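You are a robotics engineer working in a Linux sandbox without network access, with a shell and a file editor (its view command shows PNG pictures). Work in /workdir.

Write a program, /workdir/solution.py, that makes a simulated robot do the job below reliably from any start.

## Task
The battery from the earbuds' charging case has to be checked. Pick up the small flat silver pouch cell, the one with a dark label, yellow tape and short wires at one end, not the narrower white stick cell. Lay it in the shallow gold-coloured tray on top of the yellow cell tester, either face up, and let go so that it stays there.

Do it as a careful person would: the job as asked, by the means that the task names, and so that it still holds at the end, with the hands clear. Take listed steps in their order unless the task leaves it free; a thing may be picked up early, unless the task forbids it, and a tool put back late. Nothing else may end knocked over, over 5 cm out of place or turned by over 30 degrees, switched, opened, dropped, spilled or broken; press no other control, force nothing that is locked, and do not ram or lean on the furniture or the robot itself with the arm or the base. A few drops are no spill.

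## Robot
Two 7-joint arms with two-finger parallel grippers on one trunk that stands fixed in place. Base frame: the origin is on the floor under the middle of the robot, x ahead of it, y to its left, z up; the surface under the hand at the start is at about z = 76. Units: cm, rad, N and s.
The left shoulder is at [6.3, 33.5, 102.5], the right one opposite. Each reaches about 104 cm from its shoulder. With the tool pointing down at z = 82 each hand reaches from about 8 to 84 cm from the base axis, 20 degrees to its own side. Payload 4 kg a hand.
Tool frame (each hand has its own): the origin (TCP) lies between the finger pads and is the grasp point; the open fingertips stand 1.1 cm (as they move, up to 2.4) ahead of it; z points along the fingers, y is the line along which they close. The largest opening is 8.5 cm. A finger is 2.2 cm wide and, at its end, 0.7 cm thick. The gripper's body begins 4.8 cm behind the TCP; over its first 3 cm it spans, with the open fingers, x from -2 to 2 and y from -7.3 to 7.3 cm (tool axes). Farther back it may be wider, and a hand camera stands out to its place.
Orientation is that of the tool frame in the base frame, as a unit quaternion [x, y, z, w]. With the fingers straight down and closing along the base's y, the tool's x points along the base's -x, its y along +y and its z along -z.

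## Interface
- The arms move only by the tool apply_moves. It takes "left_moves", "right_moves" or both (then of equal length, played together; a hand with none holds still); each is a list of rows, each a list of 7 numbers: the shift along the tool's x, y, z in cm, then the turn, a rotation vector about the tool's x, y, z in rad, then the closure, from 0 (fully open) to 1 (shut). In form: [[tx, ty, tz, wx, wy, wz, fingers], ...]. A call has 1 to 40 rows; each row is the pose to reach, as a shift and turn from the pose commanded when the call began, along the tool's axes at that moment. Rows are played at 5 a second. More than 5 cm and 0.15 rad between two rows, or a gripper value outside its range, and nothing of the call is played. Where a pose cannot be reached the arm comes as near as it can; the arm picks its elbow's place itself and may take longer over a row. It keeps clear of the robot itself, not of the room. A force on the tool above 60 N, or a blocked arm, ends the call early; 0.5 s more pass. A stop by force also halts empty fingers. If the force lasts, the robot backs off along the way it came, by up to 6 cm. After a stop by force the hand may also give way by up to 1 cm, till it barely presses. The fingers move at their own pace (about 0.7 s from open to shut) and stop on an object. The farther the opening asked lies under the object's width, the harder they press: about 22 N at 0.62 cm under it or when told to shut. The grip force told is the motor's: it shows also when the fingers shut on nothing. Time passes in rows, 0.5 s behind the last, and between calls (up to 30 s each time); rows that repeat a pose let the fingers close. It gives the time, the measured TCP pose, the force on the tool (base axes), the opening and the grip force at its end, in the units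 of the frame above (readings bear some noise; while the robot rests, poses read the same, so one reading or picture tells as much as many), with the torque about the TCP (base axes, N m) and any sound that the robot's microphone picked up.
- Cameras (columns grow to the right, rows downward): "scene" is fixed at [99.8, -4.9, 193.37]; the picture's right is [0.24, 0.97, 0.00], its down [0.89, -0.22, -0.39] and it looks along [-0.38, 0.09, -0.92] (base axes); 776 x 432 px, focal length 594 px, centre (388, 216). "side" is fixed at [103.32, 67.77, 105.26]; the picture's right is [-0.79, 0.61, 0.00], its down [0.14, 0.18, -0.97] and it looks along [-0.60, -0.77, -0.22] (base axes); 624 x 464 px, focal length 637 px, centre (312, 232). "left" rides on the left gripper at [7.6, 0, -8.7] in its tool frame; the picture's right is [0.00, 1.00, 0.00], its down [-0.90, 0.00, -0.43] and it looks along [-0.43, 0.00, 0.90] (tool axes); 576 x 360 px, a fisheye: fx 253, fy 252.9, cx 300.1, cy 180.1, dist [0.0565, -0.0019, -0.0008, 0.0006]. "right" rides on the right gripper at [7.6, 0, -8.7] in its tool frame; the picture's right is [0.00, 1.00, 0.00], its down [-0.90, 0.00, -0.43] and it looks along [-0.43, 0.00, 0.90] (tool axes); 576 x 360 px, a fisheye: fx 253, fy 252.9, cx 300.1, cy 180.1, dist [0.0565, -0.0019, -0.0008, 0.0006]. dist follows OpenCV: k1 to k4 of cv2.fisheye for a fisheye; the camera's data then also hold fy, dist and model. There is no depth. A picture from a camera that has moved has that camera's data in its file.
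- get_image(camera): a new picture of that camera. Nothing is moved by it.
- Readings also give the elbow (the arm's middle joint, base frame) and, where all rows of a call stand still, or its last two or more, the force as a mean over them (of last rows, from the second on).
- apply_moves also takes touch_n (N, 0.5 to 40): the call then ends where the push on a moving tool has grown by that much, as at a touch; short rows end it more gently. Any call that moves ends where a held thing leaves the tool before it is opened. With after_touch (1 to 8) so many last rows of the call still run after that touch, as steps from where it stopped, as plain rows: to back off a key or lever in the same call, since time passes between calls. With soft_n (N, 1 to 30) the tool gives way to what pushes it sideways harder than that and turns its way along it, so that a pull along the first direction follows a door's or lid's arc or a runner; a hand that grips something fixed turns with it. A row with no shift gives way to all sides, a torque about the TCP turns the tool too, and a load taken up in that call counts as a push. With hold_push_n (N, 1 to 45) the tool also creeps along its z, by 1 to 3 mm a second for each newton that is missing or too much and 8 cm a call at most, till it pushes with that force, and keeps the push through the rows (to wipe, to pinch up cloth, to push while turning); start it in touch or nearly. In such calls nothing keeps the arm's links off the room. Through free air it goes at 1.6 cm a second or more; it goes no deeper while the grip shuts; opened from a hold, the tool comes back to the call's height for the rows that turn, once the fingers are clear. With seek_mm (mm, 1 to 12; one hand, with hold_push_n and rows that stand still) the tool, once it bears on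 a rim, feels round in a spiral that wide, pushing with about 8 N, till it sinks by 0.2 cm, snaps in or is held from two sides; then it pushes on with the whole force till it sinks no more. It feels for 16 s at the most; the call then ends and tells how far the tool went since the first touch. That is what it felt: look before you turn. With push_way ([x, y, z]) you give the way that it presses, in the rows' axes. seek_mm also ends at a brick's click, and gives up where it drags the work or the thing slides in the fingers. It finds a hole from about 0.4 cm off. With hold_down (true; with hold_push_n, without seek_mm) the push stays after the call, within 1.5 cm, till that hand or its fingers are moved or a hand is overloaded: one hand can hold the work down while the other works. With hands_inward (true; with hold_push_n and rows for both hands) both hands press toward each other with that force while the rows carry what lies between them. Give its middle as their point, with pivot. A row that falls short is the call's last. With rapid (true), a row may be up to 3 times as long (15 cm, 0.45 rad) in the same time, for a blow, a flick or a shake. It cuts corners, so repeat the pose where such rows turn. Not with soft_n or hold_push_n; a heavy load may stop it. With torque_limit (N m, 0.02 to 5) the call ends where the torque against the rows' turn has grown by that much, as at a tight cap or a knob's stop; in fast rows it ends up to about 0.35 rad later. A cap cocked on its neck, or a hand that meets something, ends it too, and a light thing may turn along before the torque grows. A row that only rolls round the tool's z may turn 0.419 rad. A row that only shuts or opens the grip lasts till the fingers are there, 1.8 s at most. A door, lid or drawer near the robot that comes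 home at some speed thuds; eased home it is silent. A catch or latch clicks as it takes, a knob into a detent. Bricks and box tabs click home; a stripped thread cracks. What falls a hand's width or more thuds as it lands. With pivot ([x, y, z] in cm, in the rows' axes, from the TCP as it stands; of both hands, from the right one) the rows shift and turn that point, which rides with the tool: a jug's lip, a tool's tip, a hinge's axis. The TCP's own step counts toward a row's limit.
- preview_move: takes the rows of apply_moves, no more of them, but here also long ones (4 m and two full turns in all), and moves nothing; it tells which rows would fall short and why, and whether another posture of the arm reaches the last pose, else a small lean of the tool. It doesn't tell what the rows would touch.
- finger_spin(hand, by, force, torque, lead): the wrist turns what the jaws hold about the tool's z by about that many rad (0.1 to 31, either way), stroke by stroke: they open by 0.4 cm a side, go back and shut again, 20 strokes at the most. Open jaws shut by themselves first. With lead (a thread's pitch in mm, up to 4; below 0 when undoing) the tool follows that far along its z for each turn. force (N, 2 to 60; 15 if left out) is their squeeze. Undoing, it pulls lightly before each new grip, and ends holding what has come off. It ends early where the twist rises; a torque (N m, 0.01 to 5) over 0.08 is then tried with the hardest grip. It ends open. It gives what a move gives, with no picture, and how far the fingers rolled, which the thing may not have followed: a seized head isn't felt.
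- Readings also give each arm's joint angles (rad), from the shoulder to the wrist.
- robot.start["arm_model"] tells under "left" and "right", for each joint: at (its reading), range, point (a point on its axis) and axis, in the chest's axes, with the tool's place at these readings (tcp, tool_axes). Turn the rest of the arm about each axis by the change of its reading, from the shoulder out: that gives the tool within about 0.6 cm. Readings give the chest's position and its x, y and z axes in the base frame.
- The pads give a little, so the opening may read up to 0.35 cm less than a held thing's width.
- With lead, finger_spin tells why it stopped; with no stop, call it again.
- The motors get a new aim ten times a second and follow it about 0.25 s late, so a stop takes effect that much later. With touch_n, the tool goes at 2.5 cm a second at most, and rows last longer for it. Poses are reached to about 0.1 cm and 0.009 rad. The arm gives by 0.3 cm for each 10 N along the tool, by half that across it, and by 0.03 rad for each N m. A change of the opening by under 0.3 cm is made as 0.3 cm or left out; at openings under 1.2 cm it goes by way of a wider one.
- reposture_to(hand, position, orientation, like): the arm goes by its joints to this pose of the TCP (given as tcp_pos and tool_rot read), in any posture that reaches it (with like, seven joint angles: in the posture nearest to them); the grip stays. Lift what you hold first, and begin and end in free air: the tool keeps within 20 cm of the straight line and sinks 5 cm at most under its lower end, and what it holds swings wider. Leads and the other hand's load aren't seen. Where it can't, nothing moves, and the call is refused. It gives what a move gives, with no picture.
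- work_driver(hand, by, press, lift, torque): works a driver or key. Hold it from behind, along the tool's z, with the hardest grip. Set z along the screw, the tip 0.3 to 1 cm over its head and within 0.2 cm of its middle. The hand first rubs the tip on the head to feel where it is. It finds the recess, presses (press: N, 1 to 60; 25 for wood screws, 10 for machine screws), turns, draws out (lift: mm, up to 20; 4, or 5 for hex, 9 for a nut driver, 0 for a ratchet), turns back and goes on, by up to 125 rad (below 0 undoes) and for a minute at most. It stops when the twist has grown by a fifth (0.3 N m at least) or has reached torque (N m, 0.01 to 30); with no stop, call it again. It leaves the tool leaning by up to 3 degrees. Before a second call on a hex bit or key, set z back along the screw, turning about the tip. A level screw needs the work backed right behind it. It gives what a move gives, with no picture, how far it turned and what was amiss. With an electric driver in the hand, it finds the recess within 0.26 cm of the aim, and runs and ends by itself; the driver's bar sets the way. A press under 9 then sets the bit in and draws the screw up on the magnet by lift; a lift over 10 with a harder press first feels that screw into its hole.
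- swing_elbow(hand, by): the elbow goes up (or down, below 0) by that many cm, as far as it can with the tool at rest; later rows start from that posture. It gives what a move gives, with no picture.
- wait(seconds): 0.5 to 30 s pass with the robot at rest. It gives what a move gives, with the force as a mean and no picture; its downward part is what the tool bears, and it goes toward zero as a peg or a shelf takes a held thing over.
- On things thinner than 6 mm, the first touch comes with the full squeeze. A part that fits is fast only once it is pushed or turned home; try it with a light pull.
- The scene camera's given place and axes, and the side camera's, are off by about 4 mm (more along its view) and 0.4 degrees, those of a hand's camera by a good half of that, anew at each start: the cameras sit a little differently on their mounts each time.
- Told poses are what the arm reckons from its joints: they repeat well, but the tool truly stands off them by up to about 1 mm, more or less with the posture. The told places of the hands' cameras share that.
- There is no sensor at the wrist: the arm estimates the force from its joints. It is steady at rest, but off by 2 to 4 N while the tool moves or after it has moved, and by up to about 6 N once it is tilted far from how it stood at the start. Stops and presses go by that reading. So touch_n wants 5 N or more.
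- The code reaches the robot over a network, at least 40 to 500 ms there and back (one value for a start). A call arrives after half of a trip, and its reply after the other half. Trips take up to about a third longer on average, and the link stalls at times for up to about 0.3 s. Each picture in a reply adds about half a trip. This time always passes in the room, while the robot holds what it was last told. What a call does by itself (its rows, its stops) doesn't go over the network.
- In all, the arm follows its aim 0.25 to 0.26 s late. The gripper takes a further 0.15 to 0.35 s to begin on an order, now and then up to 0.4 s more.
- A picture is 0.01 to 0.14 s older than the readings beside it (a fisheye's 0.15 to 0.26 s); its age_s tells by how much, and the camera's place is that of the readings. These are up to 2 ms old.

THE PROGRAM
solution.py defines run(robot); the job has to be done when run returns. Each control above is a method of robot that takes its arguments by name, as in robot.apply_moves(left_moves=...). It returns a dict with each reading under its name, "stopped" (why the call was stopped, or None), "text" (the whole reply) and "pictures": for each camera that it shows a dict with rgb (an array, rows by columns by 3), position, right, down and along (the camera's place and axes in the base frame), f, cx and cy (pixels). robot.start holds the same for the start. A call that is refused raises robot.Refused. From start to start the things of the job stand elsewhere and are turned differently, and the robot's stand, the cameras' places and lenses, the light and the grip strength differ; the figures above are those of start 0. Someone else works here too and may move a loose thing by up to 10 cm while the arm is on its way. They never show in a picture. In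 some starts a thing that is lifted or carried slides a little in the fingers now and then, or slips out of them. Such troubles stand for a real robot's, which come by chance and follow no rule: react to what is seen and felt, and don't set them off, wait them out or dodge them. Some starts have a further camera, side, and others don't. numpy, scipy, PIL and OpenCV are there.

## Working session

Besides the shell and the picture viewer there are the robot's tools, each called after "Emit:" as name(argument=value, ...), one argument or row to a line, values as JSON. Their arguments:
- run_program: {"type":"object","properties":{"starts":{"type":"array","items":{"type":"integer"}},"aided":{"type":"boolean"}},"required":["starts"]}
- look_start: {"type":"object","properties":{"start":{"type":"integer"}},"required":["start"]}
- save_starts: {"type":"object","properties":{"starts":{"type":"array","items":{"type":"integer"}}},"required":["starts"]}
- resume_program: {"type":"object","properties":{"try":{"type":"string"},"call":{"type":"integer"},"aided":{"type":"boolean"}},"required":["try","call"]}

Start 0 reads:
t: 0.0
left_tcp_pos: [53.49, 32.73, 101.01]
left_tool_rot: [0.001, 1.0, 0.001, 0.001]
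left_force: [0.0, 0.0, 0.0]
left_ft_torque: [0.0, 0.0, 0.0]
left_grip_width: 8.5
left_grasp_force: 0.1
left_joint angles: [0.501, 0.494, 0.794, 1.454, -0.354, 1.339, -2.827]
left_elbow: [24.2, 23.89, 139.31]
right_tcp_pos: [43.16, -15.88, 105.22]
right_tool_rot: [0.001, 1.0, 0.0, 0.0]
right_force: [0.0, 0.0, 0.0]
right_ft_torque: [0.0, 0.0, 0.0]
right_grip_width: 8.5
right_grasp_force: 0.1
right_joint angles: [-0.127, 0.337, -0.773, 1.534, 0.237, 1.367, 2.475]
right_elbow: [19.31, -35.4, 142.33]
chest position: [0.0, -0.02, 102.49]
chest axes: [[1.0, 0.0, 0.0], [0.0, 1.0, 0.0], [0.0, 0.0, 1.0]]
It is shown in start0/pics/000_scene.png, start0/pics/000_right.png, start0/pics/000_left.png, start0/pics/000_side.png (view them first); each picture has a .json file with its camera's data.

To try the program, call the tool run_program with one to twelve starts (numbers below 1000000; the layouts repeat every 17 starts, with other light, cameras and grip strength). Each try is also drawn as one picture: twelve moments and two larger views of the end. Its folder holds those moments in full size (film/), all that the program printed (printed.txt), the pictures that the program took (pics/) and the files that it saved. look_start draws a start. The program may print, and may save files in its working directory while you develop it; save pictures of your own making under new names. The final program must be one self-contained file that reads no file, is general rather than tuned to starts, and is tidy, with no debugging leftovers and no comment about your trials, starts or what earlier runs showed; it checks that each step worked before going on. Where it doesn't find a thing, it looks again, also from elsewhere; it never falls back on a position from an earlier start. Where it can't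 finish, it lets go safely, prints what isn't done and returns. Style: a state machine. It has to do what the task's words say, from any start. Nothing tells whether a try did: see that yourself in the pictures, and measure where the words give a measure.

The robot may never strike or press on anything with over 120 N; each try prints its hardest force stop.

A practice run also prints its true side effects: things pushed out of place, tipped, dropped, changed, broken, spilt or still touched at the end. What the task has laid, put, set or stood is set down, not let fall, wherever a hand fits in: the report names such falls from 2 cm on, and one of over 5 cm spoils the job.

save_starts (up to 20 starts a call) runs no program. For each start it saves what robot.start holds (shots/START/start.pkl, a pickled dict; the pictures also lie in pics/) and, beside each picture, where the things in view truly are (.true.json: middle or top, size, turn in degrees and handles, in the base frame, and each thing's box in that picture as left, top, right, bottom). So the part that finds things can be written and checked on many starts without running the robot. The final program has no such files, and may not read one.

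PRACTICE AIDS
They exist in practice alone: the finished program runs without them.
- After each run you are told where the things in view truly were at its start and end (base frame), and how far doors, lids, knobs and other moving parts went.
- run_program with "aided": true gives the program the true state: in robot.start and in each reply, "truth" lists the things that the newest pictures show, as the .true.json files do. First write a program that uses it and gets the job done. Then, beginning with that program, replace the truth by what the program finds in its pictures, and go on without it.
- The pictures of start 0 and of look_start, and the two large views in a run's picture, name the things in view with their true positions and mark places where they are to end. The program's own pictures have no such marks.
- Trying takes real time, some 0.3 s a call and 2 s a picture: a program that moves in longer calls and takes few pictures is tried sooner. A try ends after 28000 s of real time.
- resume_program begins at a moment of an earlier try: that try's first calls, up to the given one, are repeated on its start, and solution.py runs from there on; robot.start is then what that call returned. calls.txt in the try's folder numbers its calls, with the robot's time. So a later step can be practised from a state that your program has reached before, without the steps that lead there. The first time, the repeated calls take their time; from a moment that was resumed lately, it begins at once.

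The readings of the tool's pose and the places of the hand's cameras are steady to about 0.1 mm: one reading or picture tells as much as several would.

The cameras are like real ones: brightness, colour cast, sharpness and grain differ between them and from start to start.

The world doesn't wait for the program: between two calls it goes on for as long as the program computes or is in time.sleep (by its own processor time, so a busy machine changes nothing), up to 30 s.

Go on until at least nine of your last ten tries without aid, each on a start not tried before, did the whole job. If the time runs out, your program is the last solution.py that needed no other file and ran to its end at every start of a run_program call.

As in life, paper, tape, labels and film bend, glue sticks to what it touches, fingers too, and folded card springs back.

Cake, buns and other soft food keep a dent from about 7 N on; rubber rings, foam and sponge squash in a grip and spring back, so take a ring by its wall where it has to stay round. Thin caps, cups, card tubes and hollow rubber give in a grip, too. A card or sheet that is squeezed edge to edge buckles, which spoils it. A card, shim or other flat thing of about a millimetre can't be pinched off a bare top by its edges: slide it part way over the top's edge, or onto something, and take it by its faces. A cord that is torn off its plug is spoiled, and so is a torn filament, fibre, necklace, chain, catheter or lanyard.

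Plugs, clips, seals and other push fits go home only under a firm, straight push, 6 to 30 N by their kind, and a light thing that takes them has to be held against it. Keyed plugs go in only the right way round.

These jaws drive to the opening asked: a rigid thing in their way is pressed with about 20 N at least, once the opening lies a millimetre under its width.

```bash
cd /workdir; ls -laR . | head -50; cat start0/pics/*.json; nproc; python3 -c "import cv2, scipy, numpy; print(cv2.__version__, scipy.__version__, numpy.__version__)"
```

```text
.:
total 16
drwxr-xr-x  4 agent agent 4096 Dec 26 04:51 .
drwxr-xr-x 22 root  root  4096 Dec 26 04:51 ..
drwxr-xr-x  2 agent agent 4096 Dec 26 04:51 pics
drwxr-xr-x  3 agent agent 4096 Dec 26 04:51 start0

./pics:
total 8
drwxr-xr-x 2 agent agent 4096 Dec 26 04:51 .
drwxr-xr-x 4 agent agent 4096 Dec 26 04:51 ..

./start0:
total 12
drwxr-xr-x 3 agent agent 4096 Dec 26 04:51 .
drwxr-xr-x 4 agent agent 4096 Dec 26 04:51 ..
drwxr-xr-x 2 agent agent 4096 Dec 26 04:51 pics

./start0/pics:
total 1720
drwxr-xr-x 2 agent agent   4096 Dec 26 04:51 .
drwxr-xr-x 3 agent agent   4096 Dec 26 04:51 ..
-rw-r--r-- 1 agent agent    267 Jan  1  1970 000_left.json
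-rw-r--r-- 1 agent agent 346692 Jan  1  1970 000_left.png
-rw-r--r-- 1 agent agent    268 Jan  1  1970 000_right.json
-rw-r--r-- 1 agent agent 279654 Jan  1  1970 000_right.png
-rw-r--r-- 1 agent agent    191 Jan  1  1970 000_scene.json
-rw-r--r-- 1 agent agent 658448 Jan  1  1970 000_scene.png
-rw-r--r-- 1 agent agent    197 Jan  1  1970 000_side.json
-rw-r--r-- 1 agent agent 444009 Jan  1  1970 000_side.png
{"position": [45.85, 32.73, 109.7], "right": [0.0019, 1.0, 0.0006], "down": [0.9023, -0.002, 0.431], "along": [0.431, -0.0003, -0.9023], "f": 253.0, "cx": 300.1, "cy": 180.1, "fy": 252.9, "dist": [0.0565, -0.0019, -0.0008, 0.0006], "model": "fisheye", "age_s": 0.218}{"position": [35.6, -15.87, 113.89], "right": [0.0015, 1.0, 0.0], "down": [0.9027, -0.0014, 0.4304], "along": [0.4304, -0.0006, -0.9027], "f": 253.0, "cx": 300.1, "cy": 180.1, "fy": 252.9, "dist": [0.0565, -0.0019, -0.0008, 0.0006], "model": "fisheye", "age_s": 0.177}{"position": [99.8, -4.9, 193.37], "right": [0.2382, 0.9712, 0.0], "down": [0.8927, -0.2189, -0.394], "along": [-0.3826, 0.0938, -0.9191], "f": 593.5, "cx": 388.0, "cy": 216.0, "age_s": 0.05}{"position": [103.32, 67.77, 105.26], "right": [-0.7903, 0.6127, 0.0], "down": [0.1376, 0.1775, -0.9745], "along": [-0.5971, -0.7701, -0.2246], "f": 637.4, "cx": 312.0, "cy": 232.0, "age_s": 0.042}2
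4.12.0 1.16.1 2.3.5
```

View /workdir/start0/pics/000_scene.png

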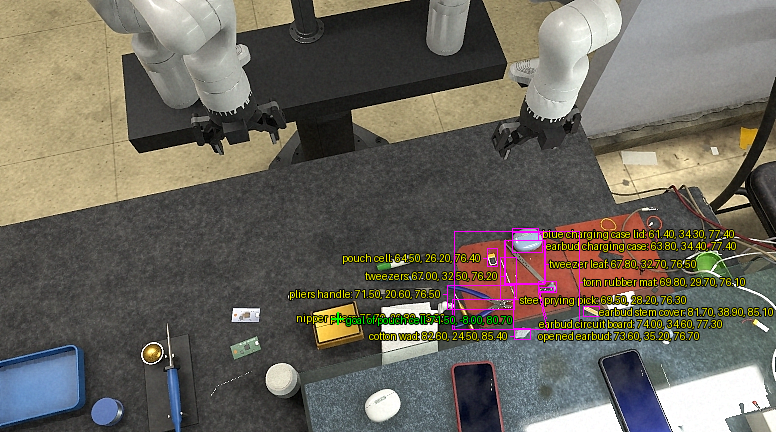

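View /workdir/start0/pics/000_right.png

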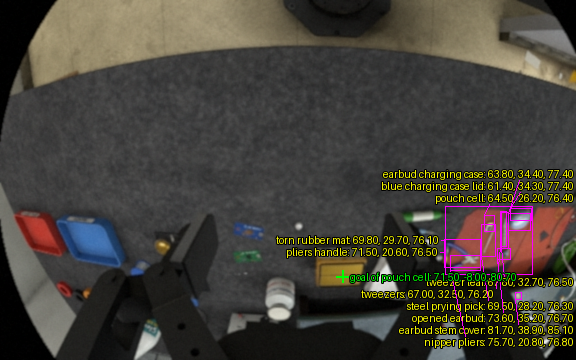

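View /workdir/start0/pics/000_left.png

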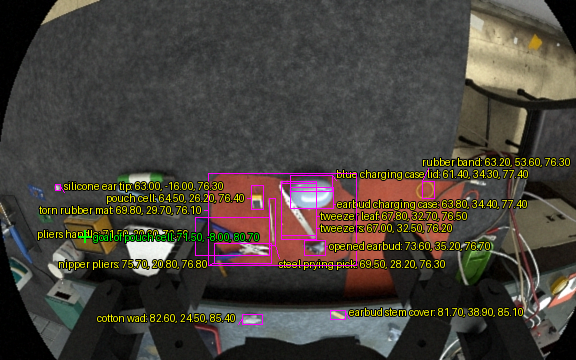

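View /workdir/start0/pics/000_side.png

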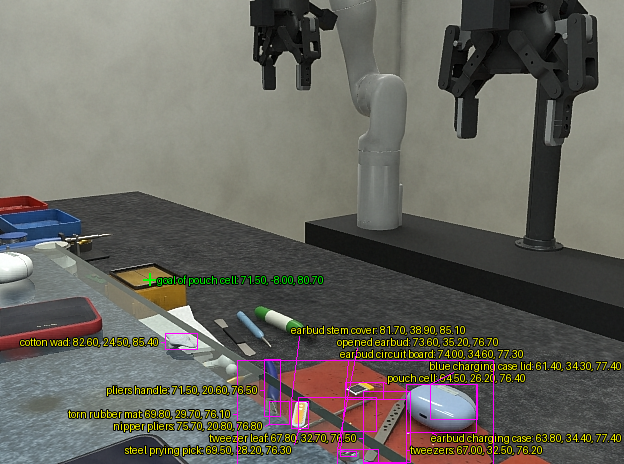

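Emit:
save_starts(
  starts=[0,1,2,3,4,5,6,7,8,9,10,11,12,13,14,15,16],
)

```text
shots/0: start.pkl, pics/000_scene.true.json, pics/000_right.true.json, pics/000_left.true.json, pics/000_side.true.json
shots/1: start.pkl, pics/000_scene.true.json, pics/000_right.true.json, pics/000_left.true.json, pics/000_side.true.json
shots/2: start.pkl, pics/000_scene.true.json, pics/000_right.true.json, pics/000_left.true.json, pics/000_side.true.json
shots/3: start.pkl, pics/000_scene.true.json, pics/000_right.true.json, pics/000_left.true.json, pics/000_side.true.json
shots/4: start.pkl, pics/000_scene.true.json, pics/000_right.true.json, pics/000_left.true.json, pics/000_side.true.json
shots/5: start.pkl, pics/000_scene.true.json, pics/000_right.true.json, pics/000_left.true.json, pics/000_side.true.json
shots/6: start.pkl, pics/000_scene.true.json, pics/000_right.true.json, pics/000_left.true.json, pics/000_side.true.json
shots/7: start.pkl, pics/000_scene.true.json, pics/000_right.true.json, pics/000_left.true.json, pics/000_side.true.json
shots/8: start.pkl, pics/000_scene.true.json, pics/000_right.true.json, pics/000_left.true.json, pics/000_side.true.json
shots/9: start.pkl, pics/000_scene.true.json, pics/000_right.true.json, pics/000_left.true.json, pics/000_side.true.json
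shots/10: start.pkl, pics/000_scene.true.json, pics/000_right.true.json, pics/000_left.true.json, pics/000_side.true.json
shots/11: start.pkl, pics/000_scene.true.json, pics/000_right.true.json, pics/000_left.true.json, pics/000_side.true.json
shots/12: start.pkl, pics/000_scene.true.json, pics/000_right.true.json, pics/000_left.true.json, pics/000_side.true.json
shots/13: start.pkl, pics/000_scene.true.json, pics/000_right.true.json, pics/000_left.true.json, pics/000_side.true.json
shots/14: start.pkl, pics/000_scene.true.json, pics/000_right.true.json, pics/000_left.true.json, pics/000_side.true.json
shots/15: start.pkl, pics/000_scene.true.json, pics/000_right.true.json, pics/000_left.true.json, pics/000_side.true.json
shots/16: start.pkl, pics/000_scene.true.json, pics/000_right.true.json, pics/000_left.true.json, pics/000_side.true.json
```

```bash
cd /workdir; ls shots/0 shots/0/pics; cat shots/0/pics/000_scene.true.json; echo; python3 -c "
import pickle
d=pickle.load(open('shots/0/start.pkl','rb'))
for k,v in d.items():
    if k=='pictures':
        for c,p in v.items(): print(c,{a:(b if a!='rgb' else b.shape) for a,b in p.items()})
    else: print(k,':',v)
"
```

```text
shots/0:
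pics
start.pkl

shots/0/pics:
000_left.json
000_left.png
000_left.true.json
000_right.json
000_right.png
000_right.true.json
000_scene.json
000_scene.png
000_scene.true.json
000_side.json
000_side.png
000_side.true.json
{"time_s": 0.0, "things": [{"name": "pouch cell", "centre": [64.5, 26.2, 76.4], "size": [3.8, 1.6, 0.5], "yaw": 180.0, "tilt": 0, "foot_top_z": [76.1, 76.7], "box": [487, 248, 497, 266]}, {"name": "cell tester tray", "top": [71.5, -8.0, 80.7], "size": [8.0, 6.0], "yaw": -90.0}, {"name": "blue charging case lid", "centre": [61.4, 34.3, 77.4], "handles": [[60.6, 34.3, 77.0]], "moves": "turns", "axis": [-0.05, 1.0, 0.0], "pivot": [62.2, 34.3, 78.8], "now": -0.0, "shut_open": [0.0, 105.0], "box": [512, 228, 538, 240]}, {"name": "earbud charging case", "centre": [63.8, 34.4, 77.4], "size": [6.0, 2.6, 3.2], "yaw": 93.0, "tilt": 90, "foot_top_z": [76.1, 78.7], "box": [512, 232, 542, 252]}, {"name": "tweezer leaf", "centre": [67.8, 32.7, 76.5], "moves": "turns", "axis": [-0.47, 0.88, 0.0], "pivot": [72.1, 35.0, 76.2], "now": 3.0, "shut_open": [0.0, 3.0], "box": [505, 240, 545, 283]}, {"name": "tweezers", "centre": [67.0, 32.5, 76.2], "size": [12.0, 1.2, 0.1], "yaw": -152.0, "tilt": 0, "foot_top_z": [76.1, 76.2], "box": [504, 240, 544, 284]}, {"name": "steel prying pick", "centre": [69.5, 28.2, 76.3], "size": [9.6, 0.4, 0.3], "yaw": 1.0, "tilt": 0, "foot_top_z": [76.1, 76.5], "box": [500, 257, 516, 299]}, {"name": "torn rubber mat", "centre": [69.8, 29.7, 76.1], "size": [23.3, 18.4, 0.2], "yaw": -90.0, "tilt": 0, "foot_top_z": [76.0, 76.1], "box": [454, 231, 579, 329]}, {"name": "earbud circuit board", "centre": [74.0, 34.6, 77.3], "size": [2.6, 0.5, 0.2], "yaw": 75.0, "tilt": 27, "foot_top_z": [76.6, 77.9], "box": [539, 287, 553, 291]}, {"name": "opened earbud",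 "centre": [73.6, 35.2, 76.7], "size": [3.4, 2.2, 1.8], "yaw": 75.0, "tilt": 27, "foot_top_z": [75.0, 78.4], "box": [538, 281, 556, 292]}, {"name": "pliers handle", "centre": [71.5, 20.6, 76.5], "moves": "turns", "axis": [-0.08, 0.06, 1.0], "pivot": [74.7, 25.1, 76.2], "now": -0.0, "shut_open": [0.0, 25.0], "box": [447, 285, 514, 309]}, {"name": "earbud stem cover", "centre": [81.7, 38.9, 85.1], "size": [3.1, 0.8, 0.2], "yaw": 48.0, "tilt": 180, "foot_top_z": [85.0, 85.1], "box": [583, 306, 599, 316]}, {"name": "rubber band", "centre": [63.2, 53.6, 76.3], "corners": [[64.8, 53.6, 76.3], [64.3, 54.3, 76.2], [62.0, 52.9, 76.2], [62.3, 52.0, 76.3]], "top_z": 76.3}, {"name": "cotton wad", "centre": [82.6, 24.5, 85.4], "corners": [[83.3, 23.5, 85.7], [83.1, 25.4, 85.5], [81.7, 25.1, 85.2], [82.2, 23.5, 85.3]], "top_z": 85.9, "box": [514, 328, 530, 339]}, {"name": "silicone ear tip", "centre": [63.0, -16.0, 76.3], "size": [1.2, 1.0, 1.2], "yaw": -98.0, "tilt": 108, "foot_top_z": [75.6, 77.0]}, {"name": "nipper pliers", "centre": [75.7, 20.8, 76.8], "size": [13.0, 5.6, 0.7], "yaw": -101.0, "tilt": 6, "foot_top_z": [76.0, 77.7], "box": [452, 299, 513, 329]}]}
stopped : None
text : t: 0.0
left_tcp_pos: [53.49, 32.73, 101.01]
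left_tool_rot: [0.001, 1.0, 0.001, 0.001]
left_force: [0.0, 0.0, 0.0]
left_ft_torque: [0.0, 0.0, 0.0]
left_grip_width: 8.5
left_grasp_force: 0.1
left_joint angles: [0.501, 0.494, 0.794, 1.454, -0.354, 1.339, -2.827]
left_elbow: [24.2, 23.89, 139.31]
right_tcp_pos: [43.16, -15.88, 105.22]
right_tool_rot: [0.001, 1.0, 0.0, 0.0]
right_force: [0.0, 0.0, 0.0]
right_ft_torque: [0.0, 0.0, 0.0]
right_grip_width: 8.5
right_grasp_force: 0.1
right_joint angles: [-0.127, 0.337, -0.773, 1.534, 0.237, 1.367, 2.475]
right_elbow: [19.31, -35.4, 142.33]
chest position: [0.0, -0.02, 102.49]
chest axes: [[1.0, 0.0, 0.0], [0.0, 1.0, 0.0], [0.0, 0.0, 1.0]]
t : 0.0
left_tcp_pos : [53.49, 32.73, 101.01]
left_tool_rot : [0.001, 1.0, 0.001, 0.001]
left_force : [0.0, 0.0, 0.0]
left_ft_torque : [0.0, 0.0, 0.0]
left_grip_width : 8.5
left_grasp_force : 0.1
left_joint angles : [0.501, 0.494, 0.794, 1.454, -0.354, 1.339, -2.827]
left_elbow : [24.2, 23.89, 139.31]
right_tcp_pos : [43.16, -15.88, 105.22]
right_tool_rot : [0.001, 1.0, 0.0, 0.0]
right_force : [0.0, 0.0, 0.0]
right_ft_torque : [0.0, 0.0, 0.0]
right_grip_width : 8.5
right_grasp_force : 0.1
right_joint angles : [-0.127, 0.337, -0.773, 1.534, 0.237, 1.367, 2.475]
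right_elbow : [19.31, -35.4, 142.33]
chest position : [0.0, -0.02, 102.49]
chest axes : [[1.0, 0.0, 0.0], [0.0, 1.0, 0.0], [0.0, 0.0, 1.0]]
scene {'position': array([ 99.8 ,  -4.9 , 193.37]), 'right': array([0.2382, 0.9712, 0.    ]), 'down': array([ 0.8927, -0.2189, -0.394 ]), 'along': array([-0.3826,  0.0938, -0.9191]), 'f': 593.5, 'cx': 388.0, 'cy': 216.0, 'age_s': 0.05, 'rgb': (432, 776, 3)}
right {'position': array([ 35.6 , -15.87, 113.89]), 'right': array([0.0015, 1.    , 0.    ]), 'down': array([ 0.9027, -0.0014,  0.4304]), 'along': array([ 4.304e-01, -6.000e-04, -9.027e-01]), 'f': 253.0, 'cx': 300.1, 'cy': 180.1, 'fy': 252.9, 'dist': array([ 0.0565, -0.0019, -0.0008,  0.0006]), 'model': 'fisheye', 'age_s': 0.177, 'rgb': (360, 576, 3)}
left {'position': array([ 45.85,  32.73, 109.7 ]), 'right': array([1.9e-03, 1.0e+00, 6.0e-04]), 'down': array([ 0.9023, -0.002 ,  0.431 ]), 'along': array([ 4.310e-01, -3.000e-04, -9.023e-01]), 'f': 253.0, 'cx': 300.1, 'cy': 180.1, 'fy': 252.9, 'dist': array([ 0.0565, -0.0019, -0.0008,  0.0006]), 'model': 'fisheye', 'age_s': 0.218, 'rgb': (360, 576, 3)}
side {'position': array([103.32,  67.77, 105.26]), 'right': array([-0.7903,  0.6127,  0.    ]), 'down': array([ 0.1376,  0.1775, -0.9745]), 'along': array([-0.5971, -0.7701, -0.2246]), 'f': 637.4, 'cx': 312.0, 'cy': 232.0, 'age_s': 0.042, 'rgb': (464, 624, 3)}
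arm_model : {'left': {'at': [0.50143, 0.4934, 0.79412, 1.45438, -0.3536, 1.33937, -2.82708], 'range': [[-3.05433, 3.05433], [-2.19911, 2.19911], [-3.05433, 3.05433], [0.03491, 2.53073], [-3.05433, 3.05433], [-2.04204, 2.04204], [-3.05433, 3.05433]], 'point': [[6.0, 33.0, -12.84], [6.26, 33.47, 0.0], [15.3, 29.24, 18.53], [24.17, 23.87, 36.84], [43.62, 29.54, 31.89], [53.44, 32.7, 29.48], [53.47, 32.7, 12.73]], 'axis': [[0.0, 0.0, -1.0], [0.4808, 0.8769, 0.0], [0.4152, -0.2277, 0.8808], [-0.2139, 0.9166, 0.3378], [0.9264, 0.3, -0.2274], [-0.3079, 0.9514, 0.0007], [0.0017, 0.0013, -1.0]], 'slides': [False, False, False, False, False, False, False], 'tcp': [53.5, 32.72, -1.47], 'tool_axes': [[-1.0, 0.0016, -0.0017], [0.0016, 1.0, 0.0013], [0.0017, 0.0013, -1.0]]}, 'right': {'at': [-0.12741, 0.3372, -0.77248, 1.53345, 0.23806, 1.36729, 2.47505], 'range': [[-3.05433, 3.05433], [-2.19911, 2.19911], [-3.05433, 3.05433], [0.03491, 2.53073], [-3.05433, 3.05433], [-2.04204, 2.04204], [-3.05433, 3.05433]], 'point': [[6.0, -33.0, -12.84], [5.93, -33.53, 0.0], [12.75, -35.05, 19.85], [19.3, -35.43, 39.85], [35.01, -22.32, 35.8], [43.16, -15.91, 33.67], [43.16, -15.89, 16.92]], 'axis': [[0.0, 0.0, 1.0], [0.127, 0.9919, 0.0], [-0.3282, 0.042, -0.9437], [-0.5623, 0.794, 0.2309], [-0.7707, -0.6044, 0.2015], [-0.6171, 0.7869, 0.0], [-0.0005, -0.0004, 1.0]], 'slides': [False, False, False, False, False, False, False], 'tcp': [43.17, -15.88, 2.72], 'tool_axes': [[-1.0, 0.0014, -0.0005], [0.0014, 1.0, 0.0004], [0.0005, 0.0004, -1.0]]}}
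```

```bash
cd /workdir; mkdir -p dev; cat > dev/summ.py <<'E'
import pickle,json,glob,sys
import numpy as np
for s in sorted(int(x.split('/')[1]) for x in glob.glob('shots/*')):
    d=pickle.load(open(f'shots/{s}/start.pkl','rb'))
    T={}
    for f in glob.glob(f'shots/{s}/pics/*.true.json'):
        for t in json.load(open(f))['things']: T[t['name']]=t
    c=T.get('pouch cell',{}); tr=T.get('cell tester tray',{})
    print(s,list(d['pictures']),c.get('centre'),c.get('size'),c.get('yaw'),c.get('tilt'),c.get('foot_top_z'),'|',tr.get('top'),tr.get('size'),tr.get('yaw'),'|',d['left_tcp_pos'],d['right_tcp_pos'],d['chest position'], d['pictures']['scene']['position'])
    if len(sys.argv)>1: print('    ',{k:(v.get('centre') or v.get('top')) for k,v in T.items()})
E
python3 dev/summ.py; python3 dev/summ.py 1 | head -12
```

```text
0 ['scene', 'right', 'left', 'side'] [64.5, 26.2, 76.4] [3.8, 1.6, 0.5] 180.0 0 [76.1, 76.7] | [71.5, -8.0, 80.7] [8.0, 6.0] -90.0 | [53.49, 32.73, 101.01] [43.16, -15.88, 105.22] [0.0, -0.02, 102.49] [ 99.8   -4.9  193.37]
1 ['scene', 'right', 'left', 'side'] [71.8, 19.2, 76.4] [3.8, 1.6, 0.5] -164.0 0 [76.1, 76.7] | [76.5, -13.0, 80.7] [8.0, 6.0] -90.0 | [47.72, 26.0, 99.92] [50.99, -18.71, 104.65] [0.0, -0.02, 102.47] [ 59.27   7.05 164.87]
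2 ['scene', 'right', 'left', 'side'] [68.8, 20.8, 76.4] [3.8, 1.6, 0.5] 153.0 0 [76.1, 76.7] | [76.5, -13.0, 80.7] [8.0, 6.0] -90.0 | [55.65, 31.82, 95.99] [55.78, -24.62, 96.38] [0.01, -0.01, 102.47] [ 66.39  13.33 164.79]
3 ['scene', 'right', 'left', 'side'] [70.5, 24.0, 76.4] [3.8, 1.6, 0.5] -73.0 0 [76.1, 76.7] | [76.5, -8.0, 80.7] [8.0, 6.0] -90.0 | [48.37, 24.67, 103.3] [51.93, -16.04, 103.46] [0.0, 0.01, 102.48] [ 77.23  -5.36 160.95]
4 ['scene', 'right', 'left', 'side'] [70.0, 20.5, 76.4] [3.8, 1.6, 0.5] -122.0 0 [76.1, 76.7] | [76.5, -13.0, 80.7] [8.0, 6.0] -90.0 | [52.58, 31.11, 99.84] [57.05, -26.06, 95.19] [0.01, 0.0, 102.49] [ 78.1   16.82 164.62]
5 ['scene', 'right', 'left', 'side'] [70.7, 15.5, 76.4] [3.8, 1.6, 0.5] 39.0 0 [76.1, 76.7] | [76.5, -18.0, 80.7] [8.0, 6.0] -90.0 | [41.03, 64.95, 97.28] [53.43, -24.67, 94.81] [-0.01, -0.0, 102.48] [ 71.33  29.82 184.16]
6 ['scene', 'right', 'left', 'side'] [73.2, 18.1, 76.4] [3.8, 1.6, 0.5] -30.0 0 [76.1, 76.7] | [76.5, -13.0, 80.7] [8.0, 6.0] -90.0 | [49.38, 22.5, 104.57] [49.14, -23.22, 100.17] [-0.01, -0.01, 102.48] [ 82.22   0.39 163.43]
7 ['scene', 'right', 'left', 'side'] [68.3, 17.5, 76.4] [3.8, 1.6, 0.5] -19.0 0 [76.1, 76.7] | [71.5, -13.0, 80.7] [8.0, 6.0] -90.0 | [54.39, 31.26, 98.76] [51.91, -16.16, 96.21] [0.02, -0.01, 102.47] [ 78.44  20.12 162.95]
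8 ['scene', 'right', 'left', 'side'] [77.4, 18.3, 76.4] [3.8, 1.6, 0.5] -97.0 0 [76.1, 76.7] | [81.5, -13.0, 80.7] [8.0, 6.0] -90.0 | [48.56, 24.33, 102.17] [49.38, -22.79, 101.01] [0.0, -0.01, 102.48] [ 88.87 -16.01 162.48]
9 ['scene', 'right', 'left', 'side'] [68.4, 15.9, 76.4] [3.8, 1.6, 0.5] -106.0 0 [76.1, 76.7] | [76.5, -13.0, 80.7] [8.0, 6.0] -90.0 | [50.65, 19.66, 100.53] [58.59, -22.4, 94.55] [-0.01, -0.01, 102.48] [ 74.5  -27.25 157.04]
10 ['scene', 'right', 'left', 'side'] [67.7, 19.9, 76.4] [3.8, 1.6, 0.5] -92.0 0 [76.1, 76.7] | [76.5, -13.0, 80.7] [8.0, 6.0] -90.0 | [54.25, 33.18, 99.41] [51.19, -18.28, 104.72] [-0.02, 0.02, 102.5] [ 63.15  14.23 168.32]
11 ['scene', 'right', 'left', 'side'] [67.5, 23.8, 76.4] [3.8, 1.6, 0.5] -95.0 0 [76.1, 76.7] | [76.5, -8.0, 80.7] [8.0, 6.0] -90.0 | [56.54, 27.13, 95.79] [53.39, -10.21, 99.81] [0.02, 0.0, 102.48] [ 69.82  37.71 195.45]
12 ['scene', 'right', 'left', 'side'] [65.3, 18.0, 76.4] [3.8, 1.6, 0.5] 101.0 0 [76.1, 76.7] | [71.5, -13.0, 80.7] [8.0, 6.0] -90.0 | [56.02, 28.35, 96.49] [55.56, -23.49, 94.59] [-0.0, -0.01, 102.48] [ 45.01   1.71 163.09]
13 ['scene', 'right', 'left', 'side'] [63.1, 24.6, 76.4] [3.8, 1.6, 0.5] -9.0 0 [76.1, 76.7] | [71.5, -8.0, 80.7] [8.0, 6.0] -90.0 | [48.37, 24.8, 103.7] [52.56, -13.66, 102.22] [-0.01, -0.01, 102.49] [ 80.96   7.15 159.71]
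14 ['scene', 'right', 'left', 'side'] [72.5, 20.2, 76.4] [3.8, 1.6, 0.5] 105.0 0 [76.1, 76.7] | [76.5, -13.0, 80.7] [8.0, 6.0] -90.0 | [49.62, 22.14, 105.2] [51.8, -16.4, 97.72] [-0.01, 0.01, 102.48] [ 71.79   3.07 163.49]
15 ['scene', 'right', 'left', 'side'] [69.4, 22.2, 76.4] [3.8, 1.6, 0.5] -172.0 0 [76.1, 76.7] | [76.5, -8.0, 80.7] [8.0, 6.0] -90.0 | [48.65, 24.15, 105.23] [50.04, -21.24, 96.83] [0.0, 0.0, 102.47] [ 81.57  -1.86 163.55]
16 ['scene', 'right', 'left', 'side'] [67.3, 21.2, 76.4] [3.8, 1.6, 0.5] -162.0 0 [76.1, 76.7] | [71.5, -8.0, 80.7] [8.0, 6.0] -90.0 | [54.92, 26.49, 99.6] [44.73, -10.68, 105.33] [0.01, 0.01, 102.49] [ 74.24   4.04 161.48]
0 ['scene', 'right', 'left', 'side'] [64.5, 26.2, 76.4] [3.8, 1.6, 0.5] 180.0 0 [76.1, 76.7] | [71.5, -8.0, 80.7] [8.0, 6.0] -90.0 | [53.49, 32.73, 101.01] [43.16, -15.88, 105.22] [0.0, -0.02, 102.49] [ 99.8   -4.9  193.37]
     {'pouch cell': [64.5, 26.2, 76.4], 'cell tester tray': [71.5, -8.0, 80.7], 'blue charging case lid': [61.4, 34.3, 77.4], 'earbud charging case': [63.8, 34.4, 77.4], 'tweezer leaf': [67.8, 32.7, 76.5], 'tweezers': [67.0, 32.5, 76.2], 'steel prying pick': [69.5, 28.2, 76.3], 'torn rubber mat': [69.8, 29.7, 76.1], 'earbud circuit board': [74.0, 34.6, 77.3], 'opened earbud': [73.6, 35.2, 76.7], 'pliers handle': [71.5, 20.6, 76.5], 'earbud stem cover': [81.7, 38.9, 85.1], 'rubber band': [63.2, 53.6, 76.3], 'cotton wad': [82.6, 24.5, 85.4], 'silicone ear tip': [63.0, -16.0, 76.3], 'nipper pliers': [75.7, 20.8, 76.8]}
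1 ['scene', 'right', 'left', 'side'] [71.8, 19.2, 76.4] [3.8, 1.6, 0.5] -164.0 0 [76.1, 76.7] | [76.5, -13.0, 80.7] [8.0, 6.0] -90.0 | [47.72, 26.0, 99.92] [50.99, -18.71, 104.65] [0.0, -0.02, 102.47] [ 59.27   7.05 164.87]
     {'pouch cell': [71.8, 19.2, 76.4], 'cell tester tray': [76.5, -13.0, 80.7], 'blue charging case lid': [66.4, 29.3, 77.4], 'earbud charging case': [68.8, 29.4, 77.4], 'silicone ear tip': [68.0, -21.0, 76.3], 'tweezer leaf': [72.8, 27.7, 76.5], 'cell test button': [73.0, -15.9, 78.4], 'tweezers': [72.0, 27.5, 76.2], 'steel prying pick': [74.5, 23.2, 76.3], 'charging circuit board': [69.5, -30.5, 76.2], 'torn rubber mat': [74.8, 24.7, 76.1], 'cell tester': [76.5, -13.0, 78.6], 'cleaning brush': [66.0, 3.1, 76.7], 'rubber band': [68.2, 48.5, 76.3], 'pliers handle': [76.5, 15.6, 76.5]}
2 ['scene', 'right', 'left', 'side'] [68.8, 20.8, 76.4] [3.8, 1.6, 0.5] 153.0 0 [76.1, 76.7] | [76.5, -13.0, 80.7] [8.0, 6.0] -90.0 | [55.65, 31.82, 95.99] [55.78, -24.62, 96.38] [0.01, -0.01, 102.47] [ 66.39  13.33 164.79]
     {'pouch cell': [68.8, 20.8, 76.4], 'cell tester tray': [76.5, -13.0, 80.7], 'blue charging case lid': [66.4, 29.3, 77.4], 'earbud charging case': [68.8, 29.4, 77.4], 'silicone ear tip': [68.0, -21.0, 76.3], 'charging circuit board': [76.0, -31.5, 76.2], 'tweezer leaf': [72.8, 27.7, 76.5], 'cell test button': [73.0, -15.9, 78.4], 'tweezers': [72.0, 27.5, 76.2], 'rubber band': [68.2, 48.5, 76.3], 'steel prying pick': [74.5, 23.2, 76.3], 'torn rubber mat': [74.8, 24.7, 76.1], 'cell tester': [76.5, -13.0, 78.6], 'earbud circuit board': [79.1, 29.6, 77.3]}
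3 ['scene', 'right', 'left', 'side'] [70.5, 24.0, 76.4] [3.8, 1.6, 0.5] -73.0 0 [76.1, 76.7] | [76.5, -8.0, 80.7] [8.0, 6.0] -90.0 | [48.37, 24.67, 103.3] [51.93, -16.04, 103.46] [0.0, 0.01, 102.48] [ 77.23  -5.36 160.95]
     {'pouch cell': [70.5, 24.0, 76.4], 'cell tester tray': [76.5, -8.0, 80.7], 'silicone ear tip': [68.0, -16.0, 76.3], 'blue charging case lid': [66.4, 34.3, 77.4], 'charging circuit board': [76.0, -26.5, 76.2], 'earbud charging case': [68.8, 34.4, 77.4], 'cell tester': [76.5, -8.0, 78.6], 'cleaning brush': [66.0, 8.1, 76.7], 'tweezer leaf': [72.8, 32.7, 76.5], 'tweezers': [72.0, 32.5, 76.2], 'steel prying pick': [74.5, 28.2, 76.3], 'torn rubber mat': [74.8, 29.7, 76.1], 'precision screwdriver': [69.6, 6.9, 76.4], 'pliers handle': [76.5, 20.6, 76.5], 'metal spudger': [72.2, 6.4, 76.2]}
4 ['scene', 'right', 'left', 'side'] [70.0, 20.5, 76.4] [3.8, 1.6, 0.5] -122.0 0 [76.1, 76.7] | [76.5, -13.0, 80.7] [8.0, 6.0] -90.0 | [52.58, 31.11, 99.84] [57.05, -26.06, 95.19] [0.01, 0.0, 102.49] [ 78.1   16.82 164.62]
     {'pouch cell': [70.0, 20.5, 76.4], 'cell tester tray': [76.5, -13.0, 80.7], 'silicone ear tip': [68.0, -21.0, 76.3], 'charging circuit board': [76.0, -31.5, 76.2], 'cell test button': [73.0, -15.9, 78.4], 'blue charging case lid': [66.4, 29.3, 77.4], 'earbud charging case': [68.8, 29.4, 77.4], 'cell tester': [76.5, -13.0, 78.6], 'tweezer leaf': [72.8, 27.7, 76.5], 'tweezers': [72.0, 27.5, 76.2], 'alcohol dispenser': [84.5, -25.0, 79.9], 'length of solder wire': [82.1, -35.2, 76.0], 'steel prying pick': [74.5, 23.2, 76.3], 'torn rubber mat': [74.8, 24.7, 76.1], 'precision screwdriver': [69.6, 1.9, 76.4]}
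5 ['scene', 'right', 'left', 'side'] [70.7, 15.5, 76.4] [3.8, 1.6, 0.5] 39.0 0 [76.1, 76.7] | [76.5, -18.0, 80.7] [8.0, 6.0] -90.0 | [41.03, 64.95, 97.28] [53.43, -24.67, 94.81] [-0.01, -0.0, 102.48] [ 71.33  29.82 184.16]
     {'pouch cell': [70.7, 15.5, 76.4], 'cell tester tray': [76.5, -18.0, 80.7], 'silicone ear tip': [68.0, -26.0, 76.3], 'cell test button': [73.0, -20.9, 78.4], 'charging circuit board': [76.0, -36.5, 76.2], 'cell tester': [76.5, -18.0, 78.6], 'cleaning brush': [66.0, -1.9, 76.7], 'precision screwdriver': [69.6, -3.1, 76.4], 'metal spudger': [72.2, -3.5, 76.2], 'alcohol dispenser': [84.5, -30.0, 79.9], 'braided usb plug': [67.1, 53.3, 76.3], 'rubber band': [71.3, 53.1, 76.1], 'braided usb cable': [69.2, 53.5, 74.0], 'cleaning cloth': [81.9, -4.6, 77.2]}
```

```bash
cd /workdir; cat > dev/mont.py <<'E'
import pickle,cv2,numpy as np,sys
cam=sys.argv[1]; out=sys.argv[2]; ss=[int(x) for x in sys.argv[3:]]
ims=[]
for s in ss:
    d=pickle.load(open(f'shots/{s}/start.pkl','rb'))
    im=d['pictures'][cam]['rgb'][:,:,::-1].copy()
    cv2.putText(im,str(s),(5,20),0,0.7,(0,255,255),2)
    ims.append(im)
while len(ims)%2: ims.append(np.zeros_like(ims[0]))
cv2.imwrite(out,np.vstack([np.hstack(ims[i:i+2]) for i in range(0,len(ims),2)]))
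E
python3 dev/mont.py scene dev/m1.png 0 1 2 3 4 5; python3 dev/mont.py scene dev/m2.png 6 7 8 9 10 11; python3 dev/mont.py scene dev/m3.png 12 13 14 15 16
```

```text
(no output)
```

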